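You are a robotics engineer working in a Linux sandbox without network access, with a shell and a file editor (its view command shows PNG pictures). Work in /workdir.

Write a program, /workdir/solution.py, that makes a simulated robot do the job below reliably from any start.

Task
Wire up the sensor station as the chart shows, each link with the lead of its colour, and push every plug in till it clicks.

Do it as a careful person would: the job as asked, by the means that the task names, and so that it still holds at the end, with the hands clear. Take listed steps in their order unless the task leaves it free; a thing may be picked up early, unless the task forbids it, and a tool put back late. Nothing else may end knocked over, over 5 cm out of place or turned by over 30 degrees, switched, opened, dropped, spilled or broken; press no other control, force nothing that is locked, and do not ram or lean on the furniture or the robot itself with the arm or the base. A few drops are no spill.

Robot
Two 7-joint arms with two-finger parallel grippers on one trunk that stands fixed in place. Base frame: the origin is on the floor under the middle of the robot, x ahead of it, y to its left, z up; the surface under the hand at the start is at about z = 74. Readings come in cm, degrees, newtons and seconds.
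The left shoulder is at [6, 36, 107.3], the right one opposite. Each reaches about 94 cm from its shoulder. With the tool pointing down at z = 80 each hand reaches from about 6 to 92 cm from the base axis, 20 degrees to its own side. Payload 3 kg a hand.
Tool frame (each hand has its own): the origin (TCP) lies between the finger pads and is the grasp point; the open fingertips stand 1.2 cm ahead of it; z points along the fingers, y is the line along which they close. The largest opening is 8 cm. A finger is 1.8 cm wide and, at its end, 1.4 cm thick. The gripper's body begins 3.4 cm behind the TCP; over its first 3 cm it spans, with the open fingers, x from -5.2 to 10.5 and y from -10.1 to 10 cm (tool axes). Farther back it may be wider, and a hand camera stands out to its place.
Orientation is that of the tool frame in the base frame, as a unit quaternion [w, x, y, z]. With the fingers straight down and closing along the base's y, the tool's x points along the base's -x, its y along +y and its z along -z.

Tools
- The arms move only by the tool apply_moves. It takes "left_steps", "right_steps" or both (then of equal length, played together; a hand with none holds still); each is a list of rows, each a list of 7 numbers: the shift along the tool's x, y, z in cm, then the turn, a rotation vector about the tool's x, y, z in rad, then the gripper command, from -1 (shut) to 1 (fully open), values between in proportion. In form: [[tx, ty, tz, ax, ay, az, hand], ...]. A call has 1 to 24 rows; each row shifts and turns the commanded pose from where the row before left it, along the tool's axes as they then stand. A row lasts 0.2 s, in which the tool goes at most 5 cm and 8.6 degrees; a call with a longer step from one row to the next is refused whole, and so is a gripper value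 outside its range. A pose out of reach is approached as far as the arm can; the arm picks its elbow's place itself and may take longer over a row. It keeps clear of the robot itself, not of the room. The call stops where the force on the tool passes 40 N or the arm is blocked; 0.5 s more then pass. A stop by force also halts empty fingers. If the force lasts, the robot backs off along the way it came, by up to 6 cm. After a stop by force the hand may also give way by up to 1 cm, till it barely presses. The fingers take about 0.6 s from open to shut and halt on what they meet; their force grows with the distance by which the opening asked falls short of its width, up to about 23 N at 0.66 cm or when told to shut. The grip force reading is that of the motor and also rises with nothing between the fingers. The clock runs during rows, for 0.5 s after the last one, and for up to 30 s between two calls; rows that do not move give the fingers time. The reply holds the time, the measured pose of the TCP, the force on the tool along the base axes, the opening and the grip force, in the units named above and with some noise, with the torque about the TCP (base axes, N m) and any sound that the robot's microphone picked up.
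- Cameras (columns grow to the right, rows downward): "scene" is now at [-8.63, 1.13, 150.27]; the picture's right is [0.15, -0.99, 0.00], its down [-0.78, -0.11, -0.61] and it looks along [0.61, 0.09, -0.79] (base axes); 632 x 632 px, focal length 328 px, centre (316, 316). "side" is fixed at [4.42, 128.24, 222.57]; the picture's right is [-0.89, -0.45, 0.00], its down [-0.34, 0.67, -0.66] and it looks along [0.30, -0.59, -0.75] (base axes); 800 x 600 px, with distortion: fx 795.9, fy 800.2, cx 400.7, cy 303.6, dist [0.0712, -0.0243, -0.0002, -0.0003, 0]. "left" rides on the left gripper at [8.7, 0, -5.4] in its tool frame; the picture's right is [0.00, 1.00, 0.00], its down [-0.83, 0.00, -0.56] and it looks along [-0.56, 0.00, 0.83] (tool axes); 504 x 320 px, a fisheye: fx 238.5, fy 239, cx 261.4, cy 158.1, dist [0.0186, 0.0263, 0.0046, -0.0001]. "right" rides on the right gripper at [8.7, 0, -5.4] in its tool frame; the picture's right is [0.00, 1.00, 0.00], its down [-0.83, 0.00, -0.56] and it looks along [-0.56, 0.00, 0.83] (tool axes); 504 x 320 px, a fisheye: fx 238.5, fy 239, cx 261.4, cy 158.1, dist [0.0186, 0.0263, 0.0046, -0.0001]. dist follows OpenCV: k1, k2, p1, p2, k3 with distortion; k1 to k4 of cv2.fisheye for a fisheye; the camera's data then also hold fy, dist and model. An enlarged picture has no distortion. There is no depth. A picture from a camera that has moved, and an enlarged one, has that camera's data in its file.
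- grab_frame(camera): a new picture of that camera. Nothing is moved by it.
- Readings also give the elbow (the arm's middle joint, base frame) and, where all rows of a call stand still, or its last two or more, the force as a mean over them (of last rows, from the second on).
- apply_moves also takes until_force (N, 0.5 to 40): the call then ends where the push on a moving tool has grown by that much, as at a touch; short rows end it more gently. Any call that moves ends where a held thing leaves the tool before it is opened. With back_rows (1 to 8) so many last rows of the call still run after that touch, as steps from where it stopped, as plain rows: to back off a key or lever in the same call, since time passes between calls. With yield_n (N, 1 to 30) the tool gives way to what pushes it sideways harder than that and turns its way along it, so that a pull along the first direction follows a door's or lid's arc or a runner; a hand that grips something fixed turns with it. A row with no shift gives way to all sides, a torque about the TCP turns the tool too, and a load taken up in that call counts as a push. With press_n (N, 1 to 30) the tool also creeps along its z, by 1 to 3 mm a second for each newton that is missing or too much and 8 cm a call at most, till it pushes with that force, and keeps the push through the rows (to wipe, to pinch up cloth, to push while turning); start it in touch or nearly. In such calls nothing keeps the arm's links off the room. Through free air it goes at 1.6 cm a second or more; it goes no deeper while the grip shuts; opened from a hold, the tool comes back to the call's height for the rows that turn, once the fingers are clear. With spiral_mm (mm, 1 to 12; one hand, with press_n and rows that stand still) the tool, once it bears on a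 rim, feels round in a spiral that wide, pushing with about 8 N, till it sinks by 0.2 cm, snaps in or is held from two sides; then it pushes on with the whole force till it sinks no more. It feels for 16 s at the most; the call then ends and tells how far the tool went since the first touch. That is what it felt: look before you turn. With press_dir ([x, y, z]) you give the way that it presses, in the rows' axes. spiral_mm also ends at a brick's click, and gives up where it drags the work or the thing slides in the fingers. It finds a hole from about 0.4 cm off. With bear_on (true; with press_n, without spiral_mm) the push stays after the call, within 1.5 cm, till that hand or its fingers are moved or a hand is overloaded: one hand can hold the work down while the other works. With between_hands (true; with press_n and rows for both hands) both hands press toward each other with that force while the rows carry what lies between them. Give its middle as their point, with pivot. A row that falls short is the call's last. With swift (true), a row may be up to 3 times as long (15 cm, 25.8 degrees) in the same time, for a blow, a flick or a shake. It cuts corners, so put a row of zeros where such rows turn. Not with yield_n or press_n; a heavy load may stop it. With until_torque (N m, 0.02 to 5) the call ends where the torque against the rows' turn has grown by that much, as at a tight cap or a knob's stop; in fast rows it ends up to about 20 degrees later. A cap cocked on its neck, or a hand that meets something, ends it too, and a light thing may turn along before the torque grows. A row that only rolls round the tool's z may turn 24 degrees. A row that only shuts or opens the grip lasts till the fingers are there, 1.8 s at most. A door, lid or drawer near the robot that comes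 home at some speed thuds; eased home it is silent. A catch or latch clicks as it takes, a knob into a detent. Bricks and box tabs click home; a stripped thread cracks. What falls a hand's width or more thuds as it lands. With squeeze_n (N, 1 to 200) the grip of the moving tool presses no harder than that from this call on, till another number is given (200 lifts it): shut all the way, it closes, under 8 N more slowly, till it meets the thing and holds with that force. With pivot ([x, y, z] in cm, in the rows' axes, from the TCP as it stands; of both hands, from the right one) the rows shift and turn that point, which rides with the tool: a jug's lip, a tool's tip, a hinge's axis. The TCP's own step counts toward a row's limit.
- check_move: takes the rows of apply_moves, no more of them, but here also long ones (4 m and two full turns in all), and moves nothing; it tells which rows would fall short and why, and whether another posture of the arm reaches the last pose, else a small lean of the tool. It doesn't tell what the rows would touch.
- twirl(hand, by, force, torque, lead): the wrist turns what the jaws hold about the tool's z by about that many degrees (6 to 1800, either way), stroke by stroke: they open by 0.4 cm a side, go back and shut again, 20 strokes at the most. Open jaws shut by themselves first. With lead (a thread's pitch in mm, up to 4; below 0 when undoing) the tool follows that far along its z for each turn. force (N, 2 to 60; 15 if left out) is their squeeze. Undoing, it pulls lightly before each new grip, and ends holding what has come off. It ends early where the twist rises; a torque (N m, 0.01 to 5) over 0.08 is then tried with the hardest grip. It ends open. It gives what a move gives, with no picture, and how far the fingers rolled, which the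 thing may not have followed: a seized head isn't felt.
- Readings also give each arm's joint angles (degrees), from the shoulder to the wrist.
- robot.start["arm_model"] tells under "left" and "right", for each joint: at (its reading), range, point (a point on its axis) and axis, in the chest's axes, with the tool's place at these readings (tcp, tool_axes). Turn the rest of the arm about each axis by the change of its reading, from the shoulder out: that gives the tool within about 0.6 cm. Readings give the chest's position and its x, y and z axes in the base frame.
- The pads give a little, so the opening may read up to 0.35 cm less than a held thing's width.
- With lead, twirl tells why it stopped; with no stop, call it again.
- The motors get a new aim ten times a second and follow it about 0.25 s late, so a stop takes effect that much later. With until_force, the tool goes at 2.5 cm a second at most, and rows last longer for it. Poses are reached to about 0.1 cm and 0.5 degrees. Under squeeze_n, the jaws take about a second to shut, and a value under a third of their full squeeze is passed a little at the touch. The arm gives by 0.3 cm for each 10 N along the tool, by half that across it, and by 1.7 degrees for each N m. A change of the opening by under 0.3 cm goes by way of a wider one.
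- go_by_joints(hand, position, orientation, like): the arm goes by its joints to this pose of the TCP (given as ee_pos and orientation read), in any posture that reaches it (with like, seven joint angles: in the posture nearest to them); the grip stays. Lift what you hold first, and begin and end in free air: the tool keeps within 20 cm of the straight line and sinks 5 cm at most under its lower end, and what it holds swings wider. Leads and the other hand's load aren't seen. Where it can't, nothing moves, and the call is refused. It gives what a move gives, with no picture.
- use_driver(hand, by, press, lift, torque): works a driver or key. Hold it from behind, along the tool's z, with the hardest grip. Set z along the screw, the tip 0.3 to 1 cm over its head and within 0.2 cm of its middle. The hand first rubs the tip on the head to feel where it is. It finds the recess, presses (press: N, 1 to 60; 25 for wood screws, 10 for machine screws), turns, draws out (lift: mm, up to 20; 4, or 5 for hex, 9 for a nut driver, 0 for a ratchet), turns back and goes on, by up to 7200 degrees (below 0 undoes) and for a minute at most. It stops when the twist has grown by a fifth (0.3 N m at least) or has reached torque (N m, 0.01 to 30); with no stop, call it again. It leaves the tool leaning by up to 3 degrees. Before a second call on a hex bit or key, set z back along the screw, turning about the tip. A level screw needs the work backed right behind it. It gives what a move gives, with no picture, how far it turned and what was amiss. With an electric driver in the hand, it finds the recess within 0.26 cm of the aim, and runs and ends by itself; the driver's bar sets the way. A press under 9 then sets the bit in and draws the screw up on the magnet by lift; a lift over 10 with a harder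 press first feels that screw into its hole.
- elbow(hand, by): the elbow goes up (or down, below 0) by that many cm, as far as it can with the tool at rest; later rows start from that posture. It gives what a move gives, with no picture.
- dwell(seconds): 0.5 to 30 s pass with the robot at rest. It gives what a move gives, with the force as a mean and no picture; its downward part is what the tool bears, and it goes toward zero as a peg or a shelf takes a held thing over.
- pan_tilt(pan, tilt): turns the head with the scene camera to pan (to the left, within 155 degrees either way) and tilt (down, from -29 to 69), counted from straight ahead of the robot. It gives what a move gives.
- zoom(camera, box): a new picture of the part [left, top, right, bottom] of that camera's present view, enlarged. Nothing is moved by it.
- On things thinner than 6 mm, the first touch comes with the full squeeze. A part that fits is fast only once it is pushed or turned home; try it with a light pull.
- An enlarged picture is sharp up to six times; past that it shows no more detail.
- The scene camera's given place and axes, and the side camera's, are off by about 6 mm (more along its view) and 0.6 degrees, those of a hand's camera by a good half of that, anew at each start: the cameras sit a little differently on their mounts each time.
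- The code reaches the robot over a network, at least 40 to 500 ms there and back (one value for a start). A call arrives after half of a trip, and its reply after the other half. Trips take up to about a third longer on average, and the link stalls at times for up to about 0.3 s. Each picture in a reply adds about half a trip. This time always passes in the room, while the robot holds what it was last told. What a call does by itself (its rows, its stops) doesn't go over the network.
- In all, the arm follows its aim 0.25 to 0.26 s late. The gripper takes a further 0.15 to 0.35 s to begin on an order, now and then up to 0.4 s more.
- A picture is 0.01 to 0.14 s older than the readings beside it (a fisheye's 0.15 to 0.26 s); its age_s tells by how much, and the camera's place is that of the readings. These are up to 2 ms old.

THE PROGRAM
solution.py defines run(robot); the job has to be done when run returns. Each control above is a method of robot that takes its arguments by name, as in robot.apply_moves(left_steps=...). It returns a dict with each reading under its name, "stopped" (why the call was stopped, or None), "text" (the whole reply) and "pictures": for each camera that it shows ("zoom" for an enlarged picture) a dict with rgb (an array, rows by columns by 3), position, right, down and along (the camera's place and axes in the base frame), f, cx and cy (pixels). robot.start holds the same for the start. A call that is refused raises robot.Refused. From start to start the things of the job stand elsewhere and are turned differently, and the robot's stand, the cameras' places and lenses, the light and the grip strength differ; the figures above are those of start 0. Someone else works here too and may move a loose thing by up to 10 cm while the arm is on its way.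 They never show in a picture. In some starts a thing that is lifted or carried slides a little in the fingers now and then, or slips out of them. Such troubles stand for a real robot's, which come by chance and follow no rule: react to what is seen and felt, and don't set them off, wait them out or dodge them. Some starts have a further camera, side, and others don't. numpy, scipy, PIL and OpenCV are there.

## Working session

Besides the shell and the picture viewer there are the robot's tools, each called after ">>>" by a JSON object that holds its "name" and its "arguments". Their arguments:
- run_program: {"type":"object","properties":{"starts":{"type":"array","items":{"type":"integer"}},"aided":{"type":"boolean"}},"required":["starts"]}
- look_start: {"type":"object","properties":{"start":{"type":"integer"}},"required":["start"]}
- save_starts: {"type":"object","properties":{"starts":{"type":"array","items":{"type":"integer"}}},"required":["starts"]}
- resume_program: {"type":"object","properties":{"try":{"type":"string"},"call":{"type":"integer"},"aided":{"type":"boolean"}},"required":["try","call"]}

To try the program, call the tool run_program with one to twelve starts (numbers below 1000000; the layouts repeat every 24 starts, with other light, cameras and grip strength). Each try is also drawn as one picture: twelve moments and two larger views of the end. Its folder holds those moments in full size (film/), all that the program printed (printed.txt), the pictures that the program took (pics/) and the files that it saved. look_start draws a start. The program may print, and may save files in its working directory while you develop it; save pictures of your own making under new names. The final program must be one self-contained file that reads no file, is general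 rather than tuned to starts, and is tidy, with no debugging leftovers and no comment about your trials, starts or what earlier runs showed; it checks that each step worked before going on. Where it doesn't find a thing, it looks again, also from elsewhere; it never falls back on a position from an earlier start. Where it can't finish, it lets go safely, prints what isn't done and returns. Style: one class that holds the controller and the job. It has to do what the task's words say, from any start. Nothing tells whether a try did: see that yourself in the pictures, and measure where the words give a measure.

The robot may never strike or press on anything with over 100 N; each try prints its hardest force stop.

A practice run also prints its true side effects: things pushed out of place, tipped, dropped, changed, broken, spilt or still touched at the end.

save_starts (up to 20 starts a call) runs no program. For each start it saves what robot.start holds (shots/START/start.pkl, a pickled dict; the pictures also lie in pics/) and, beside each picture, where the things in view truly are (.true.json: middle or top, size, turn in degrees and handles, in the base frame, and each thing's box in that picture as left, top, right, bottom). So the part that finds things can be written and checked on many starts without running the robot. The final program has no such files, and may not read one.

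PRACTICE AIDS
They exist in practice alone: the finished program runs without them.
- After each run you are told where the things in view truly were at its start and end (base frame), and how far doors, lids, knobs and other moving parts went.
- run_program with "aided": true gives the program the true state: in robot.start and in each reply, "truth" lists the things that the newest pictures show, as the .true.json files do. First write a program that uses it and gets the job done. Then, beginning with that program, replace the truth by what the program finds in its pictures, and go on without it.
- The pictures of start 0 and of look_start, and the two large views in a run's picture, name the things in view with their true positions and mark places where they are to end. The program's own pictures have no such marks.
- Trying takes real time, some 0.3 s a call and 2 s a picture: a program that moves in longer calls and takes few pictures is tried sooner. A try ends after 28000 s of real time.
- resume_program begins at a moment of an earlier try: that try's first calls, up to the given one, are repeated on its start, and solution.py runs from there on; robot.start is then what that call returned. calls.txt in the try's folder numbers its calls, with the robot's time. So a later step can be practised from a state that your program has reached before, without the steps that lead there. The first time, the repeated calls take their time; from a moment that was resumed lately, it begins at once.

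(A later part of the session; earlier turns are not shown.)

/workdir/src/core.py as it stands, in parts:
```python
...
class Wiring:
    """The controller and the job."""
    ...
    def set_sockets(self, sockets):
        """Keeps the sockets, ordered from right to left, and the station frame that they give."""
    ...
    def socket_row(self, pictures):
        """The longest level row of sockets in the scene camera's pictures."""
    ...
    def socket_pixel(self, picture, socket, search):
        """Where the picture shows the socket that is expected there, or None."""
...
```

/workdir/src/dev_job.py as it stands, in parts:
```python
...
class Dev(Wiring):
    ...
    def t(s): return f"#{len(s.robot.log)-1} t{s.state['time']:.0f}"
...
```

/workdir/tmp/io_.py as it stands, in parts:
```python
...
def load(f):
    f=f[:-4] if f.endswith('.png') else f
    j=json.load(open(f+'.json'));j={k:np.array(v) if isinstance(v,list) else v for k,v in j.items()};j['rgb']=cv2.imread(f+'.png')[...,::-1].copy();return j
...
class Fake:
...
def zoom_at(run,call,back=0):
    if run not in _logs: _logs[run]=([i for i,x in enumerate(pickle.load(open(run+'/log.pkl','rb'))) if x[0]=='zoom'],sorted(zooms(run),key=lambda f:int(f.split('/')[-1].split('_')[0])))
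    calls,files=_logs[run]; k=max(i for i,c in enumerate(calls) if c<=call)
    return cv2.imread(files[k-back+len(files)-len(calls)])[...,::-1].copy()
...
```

```bash
cd /workdir && cat src/g_hands.py src/h_job.py src/final_run.py src/dev_job.py src/dev_rec.py build.sh
```

```text
    # ------------------------------------------------------- handling the leads

    @staticmethod
    def raised(stance, by):
        return stance[0] + by * UP, *stance[1:]

    def grasp(self, hand, stance):
        """Lowers the open fingers till they touch the bench and shuts them; False if they land on something."""
        above = self.raised(stance, 2.2)
        if self.move(hand, above) or not self.settle(hand, above):
            return False
        self.shift(hand, -1.7 * UP, step=0.45, until_force=4.0) or self.shift(hand, -1.1 * UP, step=0.12, until_force=3.0)
        off = self.pose(hand)[0] - stance[0]
        if off[2] > 0.35 or np.linalg.norm(off[:2]) > 0.45:
            return False
        self.shift(hand, 0.08 * UP)
        self.set_gap(hand, 0.0)
        return True

    def let_go(self, hand, gap):
        """Opens the fingers and lifts them clear."""
        self.set_gap(hand, gap)
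        self.shift(hand, HOVER * UP, step=2.5)

    def put_down(self, hand):
        """Lowers what the hand holds to the bench and lets go of it."""
        height = self.pose(hand)[0][2] - self.bench - TOUCH
        self.shift(hand, -max(height - 0.1, 0.1) * UP, step=0.5, until_force=4.0)
        self.let_go(hand, PLUG_GAP)

    def hover(self, hand, stance, gap, target):
        """Takes the hand over a grasp and looks at it."""
        self.gap[hand] = gap
        self.travel(hand, self.raised(stance, HOVER), rest=2)
        return self.look_down(hand, target, 5.5)

    def drag(self, index, hand, planned, goal):
        """Takes the cable near the planned stance and slides the lead over the bench to the goal."""
        view = self.hover(hand, planned, CABLE_GAP, planned[0] - (TOUCH - CABLE_R) * UP)
        traces = self.loose_traces(view, index)
        costs = [3.0 * np.linalg.norm((trace - planned[0])[:, :2], axis=-1) for trace in traces]
        grasps = self.cable_grasps(view, index, traces, costs)
        self.misses.append(planned[0])
        for other, stance, gap, _, _ in grasps:
            if other == hand and abs(stance[1] - planned[1]) < 40.0 and np.linalg.norm(stance[0] - planned[0]) < 3.5:
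                break
        else:
            return
        self.gap[hand] = gap
        if not self.grasp(hand, stance):
            return self.let_go(hand, gap)
        self.move(hand, self.raised(stance, 3.0), self.raised(goal, 3.0), step=0.5, until_force=7.0)
        self.put_down(hand)

    def holds_plug(self, hand):
        return 2 * PLUG_R - 0.4 < self.width(hand) < 2 * PLUG_R + 0.15

    def pick(self, index, hand, plug):
        """Takes the plug from the bench, after a close look at it."""
        for _ in range(3):
            view = self.hover(hand, self.plug_stance(*plug[:2]), PLUG_GAP, plug[0])
            found = [other for other in self.find_plugs(view, index) if np.linalg.norm(other[0] - plug[0]) < 2.5]
            if not found:
                return False
            expected, plug = plug, min(found, key=lambda other: np.linalg.norm(other[0] - plug[0]))
            if self.margin(hand, *self.plug_stance(*plug[:2])) < -0.3:
                return False
            if np.linalg.norm(plug[0] - expected[0]) < 1.0 and abs(self.wrap(plug[1] - expected[1])) < 8.0:
                break
        if self.plug_cover(view, *plug[:2]) > 0.8:
            self.misses.append(plug[0])
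            return False
        if self.grasp(hand, self.plug_stance(*plug[:2])) and self.holds_plug(hand):
            return True
        self.let_go(hand, PLUG_GAP)
        return False

    def before(self, socket):
        """The stance before a socket in which the held plug is looked at."""
        return self.sockets[socket] - STAND_OFF * self.inward - 0.6 * UP, self.facing, PLUG_TILT

    def carry(self, hand, socket):
        """Takes the held plug round the station's corner to a place before the socket."""
        start = self.stance(hand)
        u, v, _ = self.local(start[0])
        end = self.before(socket)
        for height, wide in ((7.5, 0.0), (7.5, 4.0), (11.0, 4.0), (11.0, 8.0), (15.0, 4.0)):
            z = start[0][2] + height
            way = [self.raised(start, height), self.raised(end, z - end[0][2])]
            if u > -STAND_OFF:
                way.insert(1, (self.world([-STAND_OFF, v + np.sign(v) * wide, z]), self.facing, PLUG_TILT))
            if self.way_clearance(*way) >= LEEWAY:
                break
        return not self.move(hand, *way, end, step=2.0, rest=2) and self.holds_plug(hand)

    def held_plug(self, hand):
        """The held plug's tip in the tool's axes, its pitch, and whether the hand's camera sees it well."""
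        place, axes = self.pose(hand)
        level = axes @ self.tool_axes(0.0, PLUG_TILT).T    # along, across and above a plug held as it was taken
        usual = place + level @ [SHOULDER - PLUG_HOLD, 0.0, PLUG_R - TOUCH - 0.08]
        picture = self.zoom(hand, usual + self.corners([1.5, 0, 0], 2.2, 1.4, 1.2) @ level.T)
        image = cv2.GaussianBlur(np.log(picture["rgb"].astype(np.float32) + 20.0), (0, 0), 1.5)

        def rim(middles, radii, angles):
            """The colours just inside and just outside arcs round the middles; angles count from the top."""
            outward = np.outer(np.sin(np.radians(angles)), level[:, 1]) + np.outer(np.cos(np.radians(angles)), level[:, 2])
            return [self.sample(image, self.project(picture, middles[:, None] + np.multiply.outer(radii + side, outward)))
                    for side in (-0.035, 0.035)]

        def strength(step):
            return np.mean(np.maximum(step, 0) / (np.abs(step) + 0.2), -1)

        def edge(inside, outside):
            return strength(np.linalg.norm(outside - inside, axis=-1))

        def colour_ends(inside, outside):
            return strength(np.ptp(inside, axis=-1) - np.ptp(outside, axis=-1))

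        across, above, size = (x.ravel() for x in np.meshgrid(
            np.arange(-0.21, 0.22, 0.03), np.arange(-1.0, 1.01, 0.025), np.arange(0.91, 1.1, 0.03)))
        rears = usual + np.outer(across, level[:, 1]) + np.outer(above, level[:, 2])
        fit = (1.0 - 0.2 * np.abs(above)) * (1.0 - 2.0 * np.abs(size - 1.0))
        for side in (-1, 1):
            fit *= edge(*rim(rears, 0.73 * size, side * np.arange(85.0, 141.0, 5.0)))
        fit *= edge(*rim(rears - 0.2 * level[:, 0], 0.52 * size, np.arange(-70.0, 71.0, 10.0))) ** 0.5
        rear, size = rears[fit.argmax()], size[fit.argmax()]
        pitches = np.arange(-25.0, 25.1, 0.5)
        ways = np.outer(np.cos(np.radians(pitches)), level[:, 0]) + np.outer(np.sin(np.radians(pitches)), level[:, 2])
        sleeve, front = (rim(rear + (along - SHOULDER) * ways, radius * size, np.arange(-45.0, 46.0, 5.0))
                         for along, radius in ((SLEEVE, 0.74), (FRONT, 0.72)))
        lean = colour_ends(*sleeve) + np.maximum(edge(*front) - 2.0 * colour_ends(*front), 0)
        best = np.argmax(lean * (1.0 - 0.015 * np.abs(pitches)))
        tip = (rear + (TIP - SHOULDER) * ways[best] - place) @ axes
        return tip * [1, 0, 1], pitches[best], fit.max() > 0.08 and lean[best] > 0.25

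    def press(self, hand, force, **options):
        """Pushes into the sockets; True if a plug clicks home."""
        mark = len(self.sounds)
        self.play(hand, [np.zeros(6)] * 3, press_n=force, press_dir=list(self.inward @ self.pose(hand)[1]), **options)
        return self.heard("snap", mark)

    def insert(self, hand, socket):
        """Pushes the held plug into the socket till it clicks; False if it has to be taken anew."""
        for attempt in range(3):
            tip, pitch, seen = self.held_plug(hand)
            tilt = np.clip(PLUG_TILT - pitch * (abs(pitch) > 3.0), 5.0, 29.0)
            if not seen or abs(PLUG_TILT - pitch - tilt) > 4.0:
                return False
            ready = self.sockets[socket] - self.tool_axes(self.facing, tilt) @ tip - 0.7 * self.inward
            if self.move(hand, (ready - 1.5 * self.inward, self.facing, tilt), (ready, self.facing, tilt), step=1.0):
                return False
            self.settle(hand, (ready, self.facing, tilt), 0.06)
            self.doubtful.add(socket)
            if self.press(hand, 15.0, spiral_mm=5.0 + 1.5 * attempt):
                return True
            if (self.pose(hand)[0] - ready) @ self.inward > 1.0 and self.press(hand, 20.0):
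                return True
            self.shift(hand, -3.5 * self.inward, step=1.0)
            self.move(hand, self.before(socket), rest=2)
            if not self.holds_plug(hand):
                return False
            self.doubtful.discard(socket)
        return False

    def leave_in(self, hand, socket):
        """Lets go of a plug that is home."""
        self.plugged.add(socket)
        self.doubtful.discard(socket)
        self.set_gap(hand, PLUG_GAP + 0.4)
        self.shift(hand, HOVER * UP - 2.0 * self.inward, step=2.0)

    def plug_in(self, index, hand, plug, socket):
        """Takes a plug from the bench to its socket."""
        if not self.pick(index, hand, plug):
            self.misses.append(plug[0])
        elif self.carry(hand, socket) and self.insert(hand, socket):
            self.leave_in(hand, socket)
        elif self.width(hand) > 0.1:
            self.shift(hand, -max(self.local(self.pose(hand)[0])[0] + 11.0, 0.0) * self.inward, step=2.0)
            self.put_down(hand)
        else:
            self.let_go(hand, PLUG_GAP)

    def push_home(self, socket):
        """Takes hold of a plug that stands in its socket and pushes it all the way in."""
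        place = self.sockets[socket] + (PLUG_HOLD - FRONT - 0.4) * self.inward + (TOUCH + 0.08 - PLUG_R) * UP
        stance = (place, self.facing, PLUG_TILT)
        hand = max(HANDS, key=lambda hand: self.spare_reach(hand, *stance))
        self.gap[hand] = PLUG_GAP + 0.4
        self.travel(hand, self.raised(stance, HOVER))
        self.move(hand, stance, step=0.5, until_force=4.0)
        self.set_gap(hand, 0.0)
        if self.holds_plug(hand):
            self.press(hand, 18.0)
            self.leave_in(hand, socket)
        else:
            self.plugged.discard(socket)
            self.doubtful.discard(socket)
            self.let_go(hand, PLUG_GAP + 0.4)

    # ----------------------------------------------------------------- the job

    def may_snag(self, plug):
        """Whether a plug (None for one that isn't seen) could catch on the station when its partner is carried off."""
        return plug is None or self.local(plug[0])[0] > 9.0 and self.outside(plug[0]) < 7.0

    def step(self, view, drags):
        """Plugs in one plug, or drags one into the open; False if the view offers neither."""
        leads = []
        for index in range(len(self.links)):
            count = len(self.open_sockets(index))
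            plugs = self.find_plugs(view, index)[:count] if count else []
            hands = [self.hand_for(view, index, plug) for plug in plugs]
            ready = [(hand, plug) for hand, plug in zip(hands, plugs) if hand]
            awkward = [plug for hand, plug in zip(hands, plugs) if not hand] + [None] * (count - len(plugs))
            if count:
                leads.append(((count + drags[index] // 4, len(awkward)), index, plugs, ready, awkward))
        for _, index, plugs, ready, awkward in sorted(leads, key=lambda lead: lead[0]):
            if ready:
                awkward = [plug for plug in awkward if self.may_snag(plug) and drags[index] < 4]
            plans = [plan for plan in (self.plan_drag(view, index, plugs, plug) for plug in awkward) if plan]
            if plans:
                drags[index] += 1
                self.drag(index, *min(plans, key=lambda plan: plan[0])[1:])
                return True
            if ready:
                hand, plug, socket = min(((*way, socket) for way in ready for socket in self.open_sockets(index)),
                                         key=lambda way: abs((way[1][0] - self.sockets[way[2]]) @ self.across))
                self.plug_in(index, hand, plug, socket)
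                return True
        return False

    def review(self, view):
        """Strikes off the sockets that the view shows without their plug."""
        for index, link in enumerate(self.links):
            for socket in link["sockets"]:
                if socket in self.plugged | self.doubtful and not self.holds_lead(view, index, socket):
                    self.plugged.discard(socket)
                    self.doubtful.discard(socket)

    def wire(self):
        """Looks and takes one step after another till every plug has clicked and is seen in its socket."""
        self.survey(self.read_station())
        drags, idle = [0] * len(self.links), 0
        for _ in range(MOST_STEPS):
            view = self.look()
            self.review(view)
            if self.doubtful:
                self.push_home(min(self.doubtful))
            elif len(self.plugged) == len(self.sockets):
                return
            elif not (self.step(view, drags) or any(self.step(other, drags) for other in self.looks_from_hands())):
                self.misses.clear()
                idle += 1
                if idle == 2:
                    raise RuntimeError("there is no way to take hold of the remaining leads")
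        raise RuntimeError("the plugs would not go in")

    def work(self):
        """Does the job, or says what is left of it; either way the hands end empty and clear."""
        try:
            self.wire()
            print("The station is wired as the chart shows; every plug has clicked.")
        except (RuntimeError, self.robot.Refused) as trouble:
            left = [row for row, link in enumerate(self.links, 1) if not self.plugged.issuperset(link["sockets"])]
            print(f"Not done: {trouble}. Links of the chart not wired, counted from the top: {left or 'all'}.")
        finally:
            for hand in HANDS:
                if self.gap[hand] == 0.0:
                    self.put_down(hand)
            self.park()


def run(robot):
    Wiring(robot).work()
USE_TRUTH=True
def F(x):
    if isinstance(x,(tuple,list)): return '('+' '.join(F(a) for a in x)+')'
    if isinstance(x,np.ndarray) and x.ndim: return '['+' '.join(f'{a:.1f}' for a in x.ravel())+']'
    if isinstance(x,(float,np.floating)) or isinstance(x,np.ndarray): return f'{float(x):.2f}'
    if isinstance(x,dict): return 'V'
    return str(x)
LOG=[]
def say(*a): LOG.append(' '.join(str(x) for x in a))
class Dev(Wiring):
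    nheld=0; nview=0
    def t(s): return f"#{len(s.robot.log)-1} t{s.state['time']:.0f}"
    def zoom(s,c,p):
        x=super().zoom(c,p); s.lastpic=x; return x
    def call(s,control,**kw):
        r=super().call(control,**kw)
        if r.get('stopped') and 'until_force' not in kw and 'press_n' not in kw: say('   STOP',s.t(),r['stopped'][:100])
        if control=='go_by_joints': say('   joints',s.t(),r[kw['hand']+'_joint angles'],r[kw['hand']+'_ee_pos'],r['stopped'])
        for l in r['text'].splitlines():
            if l.startswith('heard'): say('   ',s.t(),l)
        return r
    def look(s):
        pickle.dump({k:v for k,v in vars(s).items() if k not in('robot','state','lastpic')},open(f'state{len(s.robot.log)-1}.pkl','wb')) if False else None
        s.shots=[]; v=super().look(); return v
    def top_view(s,pictures,middle,half):
        s.nview+=1
        pickle.dump(dict(pictures=[{k:v for k,v in p.items() if k!='rgb'} for p in pictures],call=len(s.robot.log)-1,middle=middle,half=half,truth=s.robot.last.get('truth'),
            vars={k:v for k,v in vars(s).items() if k not in('robot','lastpic','lenses')}),open(f'view{s.nview:02d}.pkl','wb'))
        return super().top_view(pictures,middle,half)
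    def truth_plug(s,pl):
        T=s.robot.last.get('truth')
        if not T: return None
        T=T['things'] if isinstance(T,dict) else T
        T=[x for x in T if x['name'].endswith('plug')]
        return min(T,key=lambda x:np.linalg.norm(np.array(x['centre'])-pl)) if T else None
    def held_plug(s,hand):
        out=super().held_plug(hand); pl,ax=s.pose(hand); tr=s.truth_plug(pl); s.nheld+=1
        pickle.dump(dict(picture={k:v for k,v in s.lastpic.items() if k!='rgb'},call=len(s.robot.log)-1,hand=hand,state={k:v for k,v in s.state.items() if k not in('pictures','truth')},truth=tr),open(f'held{s.nheld:02d}.pkl','wb'))
        lv=s.tool_axes(0.,PLUG_TILT)
        say('   held',s.nheld,np.round(lv@out[0],2),F(out[1:]),'true',tr and (np.round(lv@ax.T@(tr['centre']-pl),2),tr['tilt'],tr['yaw']))
        return out
def logged(name,pre=True):
    def f(s,*a,**k):
        if pre: say(s.t(),f'v{s.nview}',name,F(a)[1:-1])
        r=getattr(Wiring,name)(s,*a,**k)
        if not pre: say('  ',s.t(),name,F(a[1:])[1:-1],'->',F(r),'at',F(s.stance(a[0] if a[0] in HANDS else a[1])),'w',s.width(a[0] if a[0] in HANDS else a[1]))
        return r
    setattr(Dev,name,f)
for n in('drag','plug_in','push_home','looks_from_hands'): logged(n)
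for n in('grasp','press','put_down'): logged(n,False)
def run(robot):
    r=Rec(robot); w=Dev(r); t0=time.time()
    try: w.work()
    except Exception as e:
        import traceback; say(traceback.format_exc()[-700:]); print('EXC',repr(e))
    finally:
        r.save(); open('steps.txt','w').write('\n'.join(LOG)+'\n')
        print('plugged',sorted(w.plugged),'drags',sum(' drag ' in l for l in LOG),'picks',sum(' plug_in ' in l for l in LOG),'presses',sum(' press ' in l for l in LOG),'t',w.state['time'],'real',int(time.time()-t0))

import pickle, time
np.set_printoptions(precision=2,suppress=True,linewidth=170)
class Rec:
    def __init__(s,r):
        s.r=r; s.start=r.start; s.Refused=r.Refused; s.log=[('start',{},s.strip(r.start))]; s.last=r.start
    def strip(s,x):
        y=dict(x)
        if 'pictures' in y: y['pictures']={k:{a:b for a,b in v.items() if a!='rgb'} for k,v in x['pictures'].items()}
        return y
    def __getattr__(s,n):
        def f(**kw):
            x=getattr(s.r,n)(**kw); s.log.append((n,kw,s.strip(x))); s.last=x; return x
        return f
    def save(s): pickle.dump(s.log,open('log.pkl','wb'))
#!/bin/bash
# build.sh [dev file]
cd /workdir; cat src/[a-z]_*.py > src/core.py
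if [ -n "$1" ]; then cat src/core.py src/dev_rec.py src/$1 > solution.py; else cat src/core.py src/final_run.py > solution.py; fi
python3 -m py_compile solution.py
```

```bash
cd /workdir && ls runs; ls runs/014_start34 runs/014_start34/pics; cat runs/014_start34/steps.txt | head -20; cat runs/014_start34/calls.txt | head -40; cat tmp/io_.py tmp/rv.py tmp/st.sh tmp/seq.py tmp/tile.py
```

```text
003_start0
004_start0
005_start0
006_start0
007_start19
007_start5
008_start0
009_start0
010_start1
010_start10
010_start14
010_start15
010_start17
010_start21
010_start3
010_start7
011_start10
012_start1
013_start14
013_start21
014_start24
014_start31
014_start34
014_start43
runs/014_start34:
calls.txt
film
film.png
log.pkl
pics
printed.txt
solution.py
steps.txt

runs/014_start34/pics:
000_left.json
000_left.png
000_right.json
000_right.png
000_scene.json
000_scene.png
000_side.json
000_side.png
005_scene.json
005_scene.png
006_zoom.json
006_zoom.png
007_zoom.json
007_zoom.png
008_zoom.json
008_zoom.png
009_zoom.json
009_zoom.png
010_zoom.json
010_zoom.png
011_zoom.json
011_zoom.png
014_zoom.json
014_zoom.png
016_zoom.json
016_zoom.png
018_zoom.json
018_zoom.png
021_zoom.json
021_zoom.png
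023_zoom.json
023_zoom.png
025_zoom.json
025_zoom.png
028_zoom.json
028_zoom.png
030_zoom.json
030_zoom.png
034_zoom.json
034_zoom.png
037_zoom.json
037_zoom.png
039_zoom.json
039_zoom.png
042_zoom.json
042_zoom.png
044_zoom.json
044_zoom.png
046_zoom.json
046_zoom.png
049_zoom.json
049_zoom.png
051_zoom.json
051_zoom.png

1 2.5 s apply_moves
2 5.9 s apply_moves
3 7.3 s pan_tilt
4 7.5 s grab_frame
5 7.8 s zoom
6 8.0 s zoom
7 8.3 s zoom
8 9.8 s zoom
9 10.1 s zoom
10 10.4 s zoom
11 14.5 s apply_moves
12 14.7 s zoom
13 16.4 s apply_moves
14 16.6 s zoom
15 18.9 s apply_moves
16 19.1 s zoom
17 22.1 s apply_moves
18 22.3 s zoom
19 24.6 s apply_moves
20 24.8 s zoom
21 26.9 s apply_moves
22 27.1 s zoom
23 29.3 s apply_moves
24 29.5 s zoom
25 31.4 s apply_moves
26 31.6 s zoom
27 35.9 s apply_moves
28 39.3 s apply_moves
29 39.5 s zoom
30 41.1 s apply_moves
31 41.3 s zoom
32 43.6 s apply_moves
33 43.8 s zoom
34 46.8 s apply_moves
35 47.0 s zoom
36 49.3 s apply_moves
37 49.5 s zoom
38 51.6 s apply_moves
39 51.8 s zoom
40 54.0 s apply_moves
import json,glob,pickle,numpy as np,cv2
np.set_printoptions(precision=2,suppress=True,linewidth=170)
def load(f):
    f=f[:-4] if f.endswith('.png') else f
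    j=json.load(open(f+'.json'));j={k:np.array(v) if isinstance(v,list) else v for k,v in j.items()};j['rgb']=cv2.imread(f+'.png')[...,::-1].copy();return j
def zooms(run): return sorted(glob.glob(f'{run}/pics/*zoom.png'))
def truth(s):
    T={}
    for f in glob.glob(f'shots/{s%24}/pics/*.true.json'):
        for t in json.load(open(f))['things']: T[(t['name'],tuple(t['centre']))]=t
    return list(T.values())
class Fake:
    def __init__(s,n=0): s.start=pickle.load(open(f'shots/{n%24}/start.pkl','rb'))
_logs={}
def zoom_at(run,call,back=0):
    if run not in _logs: _logs[run]=([i for i,x in enumerate(pickle.load(open(run+'/log.pkl','rb'))) if x[0]=='zoom'],sorted(zooms(run),key=lambda f:int(f.split('/')[-1].split('_')[0])))
    calls,files=_logs[run]; k=max(i for i,c in enumerate(calls) if c<=call)
    return cv2.imread(files[k-back+len(files)-len(calls)])[...,::-1].copy()
def F(x):
    if isinstance(x,(tuple,list)): return '('+' '.join(F(a) for a in x)+')'
    if isinstance(x,np.ndarray) and x.ndim: return '['+' '.join(f'{a:.1f}' for a in x.ravel())+']'
    if isinstance(x,(float,np.floating,np.ndarray)): return f'{float(x):.2f}'
    return str(x)
"""rv.py run view...: replays saved views"""
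import sys,time,os; sys.path[:0]=['src','tmp']
from io_ import *; import core
from core import *
from t5 import draw
def restore(run,n):
    d=pickle.load(open(f'{run}/view{n:02d}.pkl','rb')); w=Wiring(Fake(0)); vars(w).update(d['vars']); w.hand_points=Wiring(Fake(0)).hand_points
    k=len(d['pictures']); pics=[dict(p,rgb=zoom_at(run,d['call'],k-1-i)) for i,p in enumerate(d['pictures'])]
    return w,w.top_view(pics,d['middle'],d['half']),pics,d
def plan(w,v,drags=None):
    out=[]
    w.drag=lambda *a:out.append(('drag',a)); w.plug_in=lambda *a:out.append(('plug',a))
    t=time.time(); w.step(v,drags or [0]*4); return out,round(time.time()-t,1)
if __name__=='__main__':
  run=glob.glob(f'runs/{sys.argv[1]}*')[0]; ims=[]
  for n in map(int,sys.argv[2:]):
    w,v,pics,d=restore(run,n); P=[]; print('view',n,'call',d['call'],sorted(w.plugged))
    for i in range(4):
        if not w.open_sockets(i): continue
        pl=w.find_plugs(v,i); P+=pl
        for p in pl: print('  ',i,p[0][:2],f'{p[1]:.0f} m{p[2]:.2f}','marg',w.plug_margins(i,*p[:2]),'cover %.2f'%w.plug_cover(v,*p[:2]),'missed',w.missed(p[0]))
    if len(pics)>1: print('  ',F(plan(w,v)))
    im=draw(w,v,P,[])
    if len(pics)==1: im=np.hstack([cv2.resize(im,(504,504)),pics[0]['rgb'][::-1,::-1,::-1]])
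    ims.append(im)
  W=max(i.shape[1] for i in ims); im=np.vstack([np.pad(i,((0,4),(0,W-i.shape[1]),(0,0))) for i in ims]); s=min(1,1100/im.shape[0],1000/W)
  cv2.imwrite('tmp/a.png',cv2.resize(im,None,fx=s,fy=s,interpolation=cv2.INTER_AREA))
#!/bin/bash
# brief step list
for r in "$@"; do for d in runs/$r*; do echo "== $d"; grep -v -e 'heard: snap' -e 'press 15.00 -> True' -e ' held ' -e 'grasp.*True.*w 1.[34]' -e put_down -e 'grasp.*True.*w 0.[234]' $d/steps.txt | sed -e 's/ 7[45]\.[0-9]\]/]/g' -e 's/\([0-9]\)\.[0-9][0-9]\([ )]\)/\1\2/g' -e 's/grasp (.*) -> /grasp /' | cut -c1-130; done; done
"""seq.py run side view...: tiles one side of successive scene views"""
import sys; sys.path[:0]=['src','tmp']
from rv import *
run=glob.glob(f'runs/{sys.argv[1]}*')[0]; ims=[]
for n in map(int,sys.argv[3:]):
    w,v,pics,d=restore(run,n)
    g=w.plane(w.world([30,68,74.2]),-w.across,-w.inward,(136,58),0.2)
    im=np.nan_to_num(w.colours_at(pics,g)).astype(np.uint8)[...,::-1]
    im=(im[:,:380] if sys.argv[2]=='L' else im[:,300:]).copy(); cv2.putText(im,str(n),(4,16),0,.6,(0,255,255),2); ims.append(im)
while len(ims)%4: ims.append(ims[0]*0)
cv2.imwrite('tmp/a.png',np.vstack([np.hstack(ims[i:i+4]) for i in range(0,len(ims),4)]))
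import sys,cv2,numpy as np
out=sys.argv[1]; cols=int(sys.argv[2]); sc=float(sys.argv[3]); fs=sys.argv[4:]
ims=[cv2.resize(cv2.imread(f),None,fx=sc,fy=sc,interpolation=cv2.INTER_AREA if sc<1 else cv2.INTER_CUBIC) for f in fs]
H=max(i.shape[0] for i in ims);W=max(i.shape[1] for i in ims)
rows=(len(ims)+cols-1)//cols
m=np.zeros((rows*H,cols*W,3),np.uint8)
for k,(i,f) in enumerate(zip(ims,fs)):
    r,c=divmod(k,cols); m[r*H:r*H+i.shape[0],c*W:c*W+i.shape[1]]=i
    cv2.putText(m,f.split('/')[-1][:-4],(c*W+3,r*H+14),0,0.45,(0,255,255),1)
cv2.imwrite(out,m)
```

```bash
cd /workdir && python3 tmp/tile.py tmp/a.png 4 0.5 $(ls runs/014_start34/pics/*zoom.png | tail -22)
```

```text
(no output)
```

View /workdir/tmp/a.png

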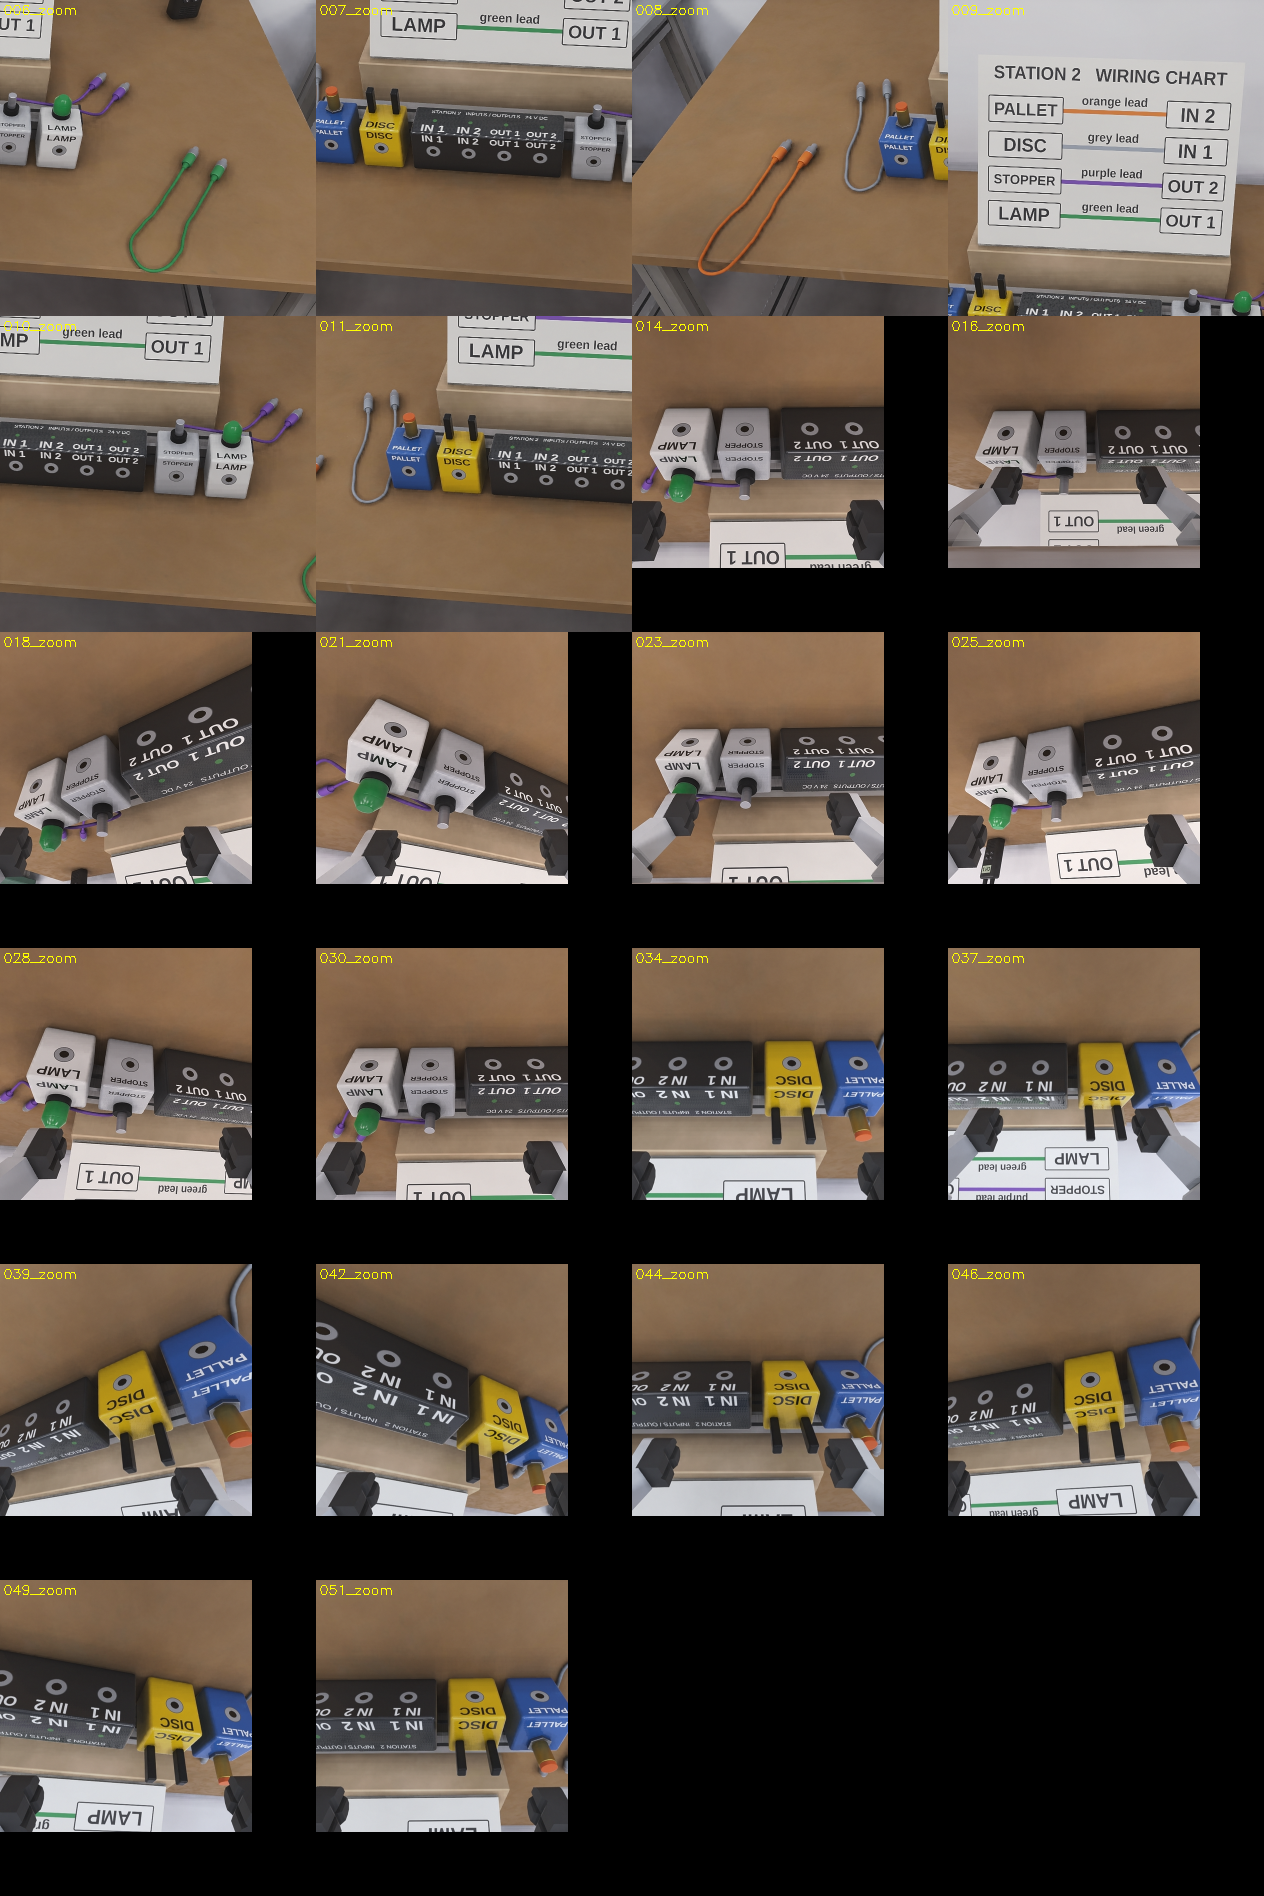

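```bash
cd /workdir && cat > tmp/t9.py <<'E'
import sys; sys.path[:0]=['src','tmp']
from io_ import *; import core
from core import *
run=glob.glob(f'runs/{sys.argv[1]}*')[0]
log=pickle.load(open(run+'/log.pkl','rb'))
Z=[i for i,x in enumerate(log) if x[0]=='zoom']
def pic(i): return dict(log[i][2]['pictures']['zoom'],rgb=zoom_at(run,i))
w=Wiring(Fake(0))
P=[pic(i) for i in Z[:3]]
S=w.socket_row(P); print(S)
w.set_sockets(S); print(w.facing)
print([ (t['name'],t['centre']) for t in log[0][2]['truth'] if 'sock' in t['name'] or 'station' in t['name']] if isinstance(log[0][2]['truth'],list) else log[0][2]['truth'].keys())
print(P[0]['position'])
for i in Z[6:22]:
    p=pic(i); print(i,[None if (q:=w.socket_pixel(p,s,2.4)) is None else q.round() for s in (S[:4] if log[i][1]['camera']=='right' else S[4:])])
E
python3 tmp/t9.py 014_start34
```

```text
[[ 70.51 -14.46  78.  ]
 [ 70.51  -6.81  78.  ]
 [ 70.59   1.    78.  ]
 [ 70.59   6.24  78.  ]
 [ 70.68  11.49  78.  ]
 [ 70.68  16.74  78.  ]
 [ 70.77  24.59  78.  ]
 [ 70.77  32.19  78.  ]]
-0.3641768945160825
[]
[ -7.64   0.77 151.73]
12 [array([ 99., 227.]), array([226., 226.]), array([355., 226.]), None]
14 [array([116., 234.]), array([231., 233.]), array([350., 233.]), array([430., 233.])]
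16 [None, array([167., 267.]), None, None]
18 [array([159., 196.]), None, None, None]
20 [None, None, None, None]
22 [array([ 85., 261.]), array([198., 242.]), array([329., 219.]), array([428., 202.])]
24 [array([128., 212.]), array([261., 233.]), None, None]
26 [array([107., 235.]), None, None, None]
29 [array([ 91., 231.]), array([183., 230.]), array([319., 230.]), None]
31 [array([100., 239.]), array([185., 238.]), array([313., 238.]), None]
33 [array([ 63., 312.]), array([125., 285.]), array([244., 236.]), None]
35 [array([147., 189.]), None, None, None]
37 [None, None, None, None]
39 [array([ 75., 266.]), array([153., 253.]), array([284., 231.]), array([431., 207.])]
41 [array([113., 213.]), array([215., 229.]), array([348., 251.]), None]
43 [array([ 96., 235.]), array([185., 234.]), None, None]
```

```bash
cd /workdir && head -30 runs/014_start31/steps.txt | cut -c1-200; cat runs/014_start31/printed.txt; python3 - <<'E'
import pickle,numpy as np
for r,a,b in(('014_start31',72,84),('014_start43',72,84)):
    L=pickle.load(open(f'runs/{r}/log.pkl','rb'))
    for i in range(a,b):
        n,kw,x=L[i]
        if n=='apply_moves':
            h='left' if 'left_steps' in kw else 'right'
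            print(i,len(kw[h+'_steps']),x['time'],x[h+'_ee_pos'],x[h+'_gripper_width'],x[h+'_grasp_force'],x[h+'_force'],x['stopped'])
E
```

```text
#35 t41 v1 plug_in 0 left ([81.5 51.7 74.8] 35.35 0.95) 7
   #43 t56 grasp ([80.5 50.9 75.5] 35.96 17.00) -> True at ([80.7 51.0 75.5] 36.01 16.66) w 1.35
   held 1 [ 3.6   0.   -0.62] (1.00 True) true (array([ 0.78,  0.01, -0.78]), 90, 90.0)
    #50 t65 heard: snap
   #50 t70 press 15.00 -> True at ([66.6 33.0 78.8] 0.08 16.21) w 1.35
#56 t76 v3 plug_in 0 left ([74.4 52.4 74.8] 44.32 0.98) 4
   #64 t91 grasp ([73.6 51.6 75.5] 44.96 17.00) -> True at ([73.5 51.7 75.6] 45.34 17.43) w 1.35
   held 2 [ 3.6   0.   -0.59] (0.50 True) true (array([ 1.03,  0.03, -0.8 ]), 89, 90.0)
    #72 t103 heard: snap
   #72 t108 press 15.00 -> True at ([66.3 12.6 78.8] -0.28 16.21) w 1.35
#78 t115 v5 plug_in 3 right ([87.6 -33.9 74.8] -30.80 0.99) 0
   #87 t129 grasp ([86.9 -33.3 75.5] -30.82 17.00) -> True at ([86.8 -33.2 75.5] -31.09 16.97) w 1.37
   held 3 [ 3.38  0.   -1.96] (-18.50 True) true (array([ 1.03, -0.02, -0.69]), 90, 90.0)
   #94 t143 put_down  -> None at ([57.8 -13.3 83.1] -0.23 17.14) w 2.41
#98 t146 v7 drag 3 right ([52.9 -14.4 75.5] -20.00 3.00) ([75.4 -44.4 75.5] -20.00 3.00)
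    #101 t152 heard: thud, thud
#104 t157 v9 drag 1 left ([73.9 41.1 75.5] -94.00 28.00) ([66.4 51.1 75.5] -94.00 28.00)
#110 t171 v11 drag 1 left ([72.4 39.8 75.5] -92.00 28.00) ([64.9 52.3 75.5] -92.00 28.00)
#116 t185 v13 drag 1 left ([74.4 41.2 75.5] -96.00 28.00) ([66.9 51.2 75.5] -96.00 28.00)
#122 t199 v15 drag 1 left ([72.8 40.1 75.5] -96.00 28.00) ([67.8 52.6 75.5] -96.00 28.00)
#128 t214 v17 drag 2 right ([71.4 -26.1 75.5] 31.78 28.00) ([63.9 -48.6 75.5] 31.78 28.00)
   #136 t231 grasp ([71.3 -26.0 75.5] 34.00 28.00) -> True at ([71.3 -26.1 75.6] 34.09 27.89) w 0.28
   #142 t249 put_down  -> None at ([63.8 -48.6 83.1] 31.54 28.12) w 2.38
#146 t252 v19 drag 2 right ([70.9 -35.2 75.5] 64.60 3.00) ([73.4 -40.2 75.5] 4.60 3.00)
   #155 t273 grasp ([70.8 -34.9 75.5] 70.00 3.00) -> True at ([70.8 -35.0 75.4] 69.96 3.12) w 0.3
   #159 t282 put_down  -> None at ([73.5 -40.2 83.1] 5.04 2.98) w 2.43
#163 t286 v21 plug_in 2 right ([71.6 -27.2 74.8] 53.41 0.98) 1
   #171 t299 grasp ([71.1 -27.9 75.5] 54.95 17.00) -> True at ([71.1 -27.9 75.5] 54.91 16.77) w 1.34
   held 4 [ 3.6   0.   -0.57] (1.00 True) true (array([ 1.17, -0.04, -0.79]), 91, 90.0)
    #177 t308 heard: snap
Not done: the plugs would not go in. Links of the chart not wired, counted from the top: [2, 4].
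plugged [1, 2, 4, 7] drags 23 picks 5 presses 4 t 590.1 real 1309
72 3 107.7 [66.33, 12.62, 78.8] 1.35 40.2 [-0.5, 1.1, 0.3] stopped in row 3 (left hand): it sank and bears again, or is held from two sides; the commanded pose is now the measured one
73 5 109.6 [66.33, 12.62, 78.8] 2.76 0.0 [-0.7, -0.3, 0.1] None
74 4 111.1 [64.29, 12.73, 86.27] 2.76 0.0 [-0.4, 0.1, -0.1] None
75 15 114.8 [30.0, 60.07, 110.02] 2.76 0.1 [0.1, 0.8, -0.8] None
79 19 120.7 [86.95, -33.6, 83.25] 2.39 0.0 [-0.2, -0.5, 0.0] None
81 2 121.8 [86.92, -33.4, 77.73] 2.39 0.2 [0.9, 0.1, -0.1] None
82 1 122.6 [86.89, -33.15, 77.57] 2.39 0.0 [-0.2, 0.4, -0.4] None
83 1 123.4 [86.84, -33.3, 77.72] 2.39 0.1 [-1.1, -0.5, -0.7] None
72 3 114.1 [66.53, 12.64, 78.87] 1.36 39.3 [-1.6, -0.2, 0.0] stopped in row 3 (left hand): it sank and bears again, or is held from two sides; the commanded pose is now the measured one
73 5 116.0 [66.53, 12.64, 78.87] 2.77 0.1 [0.0, 0.8, 0.6] None
74 4 118.2 [64.72, 12.65, 86.24] 2.77 0.0 [-0.5, -0.2, 0.1] None
75 14 121.8 [30.18, 60.37, 110.69] 2.77 0.1 [-0.6, 0.6, -0.5] None
79 19 128.3 [89.03, -34.56, 82.91] 2.37 0.1 [0.2, 0.3, 0.8] None
81 2 129.7 [88.32, -34.5, 77.52] 2.37 0.0 [-0.2, -1.4, 0.4] None
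82 4 131.1 [88.17, -34.62, 75.75] 2.37 0.0 [-0.4, 0.0, 0.3] None
83 10 133.0 [88.2, -34.7, 75.44] 2.37 0.1 [0.0, 0.9, 0.6] stopped in row 6 (right hand): the force on the tool changed by as much as was asked; the commanded pose now lies on the row's line, as far along as the tool got
```

```bash
cd /workdir && head -16 runs/014_start43/steps.txt | cut -c1-200; grep held runs/014_start{24,31,43}/steps.txt | cut -c1-170; cat tmp/hv.py tmp/hs.py
```

```text
#35 t47 v1 plug_in 0 left ([71.4 53.0 74.7] 35.89 0.99) 7
   #42 t62 grasp ([70.8 52.4 75.4] 36.75 17.00) -> True at ([70.6 52.3 75.5] 36.53 17.06) w 1.35
   held 1 [ 3.6   0.   -0.64] (0.50 True) true (array([ 0.88,  0.04, -0.67]), 90, 90.0)
    #49 t72 heard: snap
   #49 t76 press 15.00 -> True at ([66.5 33.0 78.5] 0.15 16.33) w 1.35
#55 t82 v3 plug_in 0 left ([67.5 52.0 74.7] 32.38 0.98) 4
   #65 t98 grasp ([66.8 51.5 75.4] 32.26 17.00) -> True at ([66.8 51.5 75.5] 32.20 17.28) w 1.36
   held 2 [ 3.6   0.   -0.91] (-0.50 True) true (array([ 0.77,  0.01, -0.8 ]), 89, 90.0)
    #72 t109 heard: snap
   #72 t114 press 15.00 -> True at ([66.5 12.6 78.9] -0.70 16.10) w 1.36
#78 t122 v5 plug_in 3 right ([89.7 -34.6 74.7] 6.17 0.99) 0
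   #85 t136 grasp ([88.3 -34.4 75.4] 6.47 17.00) -> True at ([88.2 -34.6 75.5] 6.50 17.06) w 1.39
   held 3 [ 3.26  0.   -2.23] (-23.00 True) true (array([ 1.17, -0.03, -0.73]), 90, -90.0)
   #92 t150 put_down  -> None at ([58.0 -13.2 83.5] 0.10 16.91) w 2.35
#96 t154 v7 plug_in 3 left ([58.6 -17.5 74.7] -58.59 1.00) 0
   #104 t169 grasp ([58.3 -16.6 75.4] -57.91 17.00) -> True at ([58.2 -16.4 75.5] -57.96 17.00) w 1.36
runs/014_start24/steps.txt:   held 1 [ 3.6   0.   -0.86] (-0.50 True) true (array([ 0.85, -0.03, -0.79]), 89, 90.0)
runs/014_start24/steps.txt:   held 2 [ 3.59  0.   -0.9 ] (-3.00 True) true (array([ 1.05, -0.02, -0.76]), 90, 91.0)
runs/014_start24/steps.txt:   held 3 [ 3.6   0.   -0.71] (0.50 True) true (array([ 0.85,  0.01, -0.66]), 90, 89.0)
runs/014_start24/steps.txt:   held 4 [ 3.59  0.   -0.78] (-3.00 True) true (array([ 1.15, -0.  , -0.67]), 90, 90.0)
runs/014_start24/steps.txt:   held 5 [ 3.6   0.   -0.82] (2.00 True) true (array([ 0.84,  0.  , -0.78]), 91, 90.0)
runs/014_start24/steps.txt:   held 6 [ 3.6   0.   -0.89] (-0.50 True) true (array([ 0.88, -0.03, -0.76]), 88, -90.0)
runs/014_start24/steps.txt:   held 7 [ 3.6   0.   -0.67] (1.00 True) true (array([ 0.96,  0.03, -0.68]), 90, 90.0)
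runs/014_start24/steps.txt:   held 8 [ 3.6   0.   -0.89] (0.50 True) true (array([ 0.84, -0.04, -0.8 ]), 89, 90.0)
runs/014_start31/steps.txt:   held 1 [ 3.6   0.   -0.62] (1.00 True) true (array([ 0.78,  0.01, -0.78]), 90, 90.0)
runs/014_start31/steps.txt:   held 2 [ 3.6   0.   -0.59] (0.50 True) true (array([ 1.03,  0.03, -0.8 ]), 89, 90.0)
runs/014_start31/steps.txt:   held 3 [ 3.38  0.   -1.96] (-18.50 True) true (array([ 1.03, -0.02, -0.69]), 90, 90.0)
runs/014_start31/steps.txt:   held 4 [ 3.6   0.   -0.57] (1.00 True) true (array([ 1.17, -0.04, -0.79]), 91, 90.0)
runs/014_start31/steps.txt:   held 5 [ 3.6   0.   -0.49] (1.50 True) true (array([ 0.92, -0.01, -0.68]), 91, 91.0)
runs/014_start43/steps.txt:   held 1 [ 3.6   0.   -0.64] (0.50 True) true (array([ 0.88,  0.04, -0.67]), 90, 90.0)
runs/014_start43/steps.txt:   held 2 [ 3.6   0.   -0.91] (-0.50 True) true (array([ 0.77,  0.01, -0.8 ]), 89, 90.0)
runs/014_start43/steps.txt:   held 3 [ 3.26  0.   -2.23] (-23.00 True) true (array([ 1.17, -0.03, -0.73]), 90, -90.0)
runs/014_start43/steps.txt:   held 4 [ 3.6  0.  -0.7] (1.00 True) true (array([ 1.02,  0.05, -0.79]), 91, -88.0)
runs/014_start43/steps.txt:   held 5 [ 3.6   0.   -0.72] (2.00 True) true (array([ 0.94,  0.06, -0.85]), 91, -90.0)
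runs/014_start43/steps.txt:   held 6 [ 3.6  0.  -0.8] (0.00 True) true (array([ 0.67, -0.04, -0.66]), 89, 90.0)
runs/014_start43/steps.txt:   held 7 [ 3.6  0.  -0.8] (0.00 True) true (array([ 0.67,  0.02, -0.76]), 90, -88.0)
import sys; sys.path[:0]=['src','tmp']
from t6 import *
def held(run,n):
    d=pickle.load(open(f'{run}/held{n:02d}.pkl','rb')); w=Wiring(Fake(0)); w.state=d['state']; p=dict(d['picture'],rgb=zoom_at(run,d['call'])); w.zoom=lambda *a:p
    return w,p,d
if __name__=='__main__':
  ims=[]
  for a in sys.argv[1:]:
    r,n=a.split(':'); w,p,d=held(glob.glob(f'runs/{r}*')[0],int(n)); hand=d['hand']; tr=d['truth']
    m,pitch,sc=w.held_plug(hand)[:3]; pl,ax=w.pose(hand); yaw,tilt=w.stance(hand)[1:]; im=p['rgb'][...,::-1].copy()
    pt=np.radians(pitch+tilt-PLUG_TILT); A=w.heading(yaw)*np.cos(pt)+UP*np.sin(pt); rims(w,p,pl+ax@m-TIP*A,A,(0,255,255),im)
    if 0: pt=np.radians(90-tr['tilt']); rims(w,p,np.array(tr['centre']),w.heading(yaw)*np.cos(pt)+UP*np.sin(pt),(255,0,0),im)
    ims.append(cv2.resize(im,(380,380),interpolation=cv2.INTER_AREA))
  while len(ims)%4: ims.append(ims[0]*0)
  cv2.imwrite('tmp/b.png',np.vstack([np.hstack(ims[i:i+4]) for i in range(0,len(ims),4)]))
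import sys; sys.path[:0]=['src','tmp']
from hv import *
E=[]; quiet='-q' in sys.argv
for r in sys.argv[1:]:
  for run in sorted(glob.glob(f'runs/{r}*')):
    S=pickle.load(open(run+'/view01.pkl','rb'))['vars']['sockets']
    for f in sorted(glob.glob(run+'/held*.pkl')):
        n=int(f[-6:-4]); w,p,d=held(run,n); hand=d['hand']; tr=d['truth']
        tip,pitch,sc=w.held_plug(hand)[:3]; pl,ax=w.pose(hand); lv=w.tool_axes(0.,PLUG_TILT); s=''
        if tr:
            tp=(tr['tilt']-90)*(1 if tr['yaw']>0 else -1)*SGN if 0 else tr['tilt']-90
            t=lv@ax.T@(tr['centre']-pl); k=np.linalg.norm(S-pl,axis=1).argmin()
            e=(lv@tip)[2]-(t[2]+TIP*np.sin(np.radians(tp)))-(S[k,2]-78); s=f"true {t} {tp} tiperr {e:.2f}"; E.append([e,pitch-tp])
        if not quiet or not tr or abs(e)>.22 or abs(pitch-tp)>3.5: print(run[5:],n,hand[0],tr and tr['name'][:4],lv@tip,pitch,round(sc,2),s)
if E: print('n',len(E),'mean',np.mean(E,0),'sd',np.std(E,0))
```

```bash
cd /workdir && sed -i 's/round(sc,2)/sc/' tmp/hs.py && python3 tmp/hv.py 014_start31:3 014_start43:3 014_start43:4 014_start43:5 014_start31:1 014_start31:4 014_start24:3 014_start24:5
```

```text
(no output)
```

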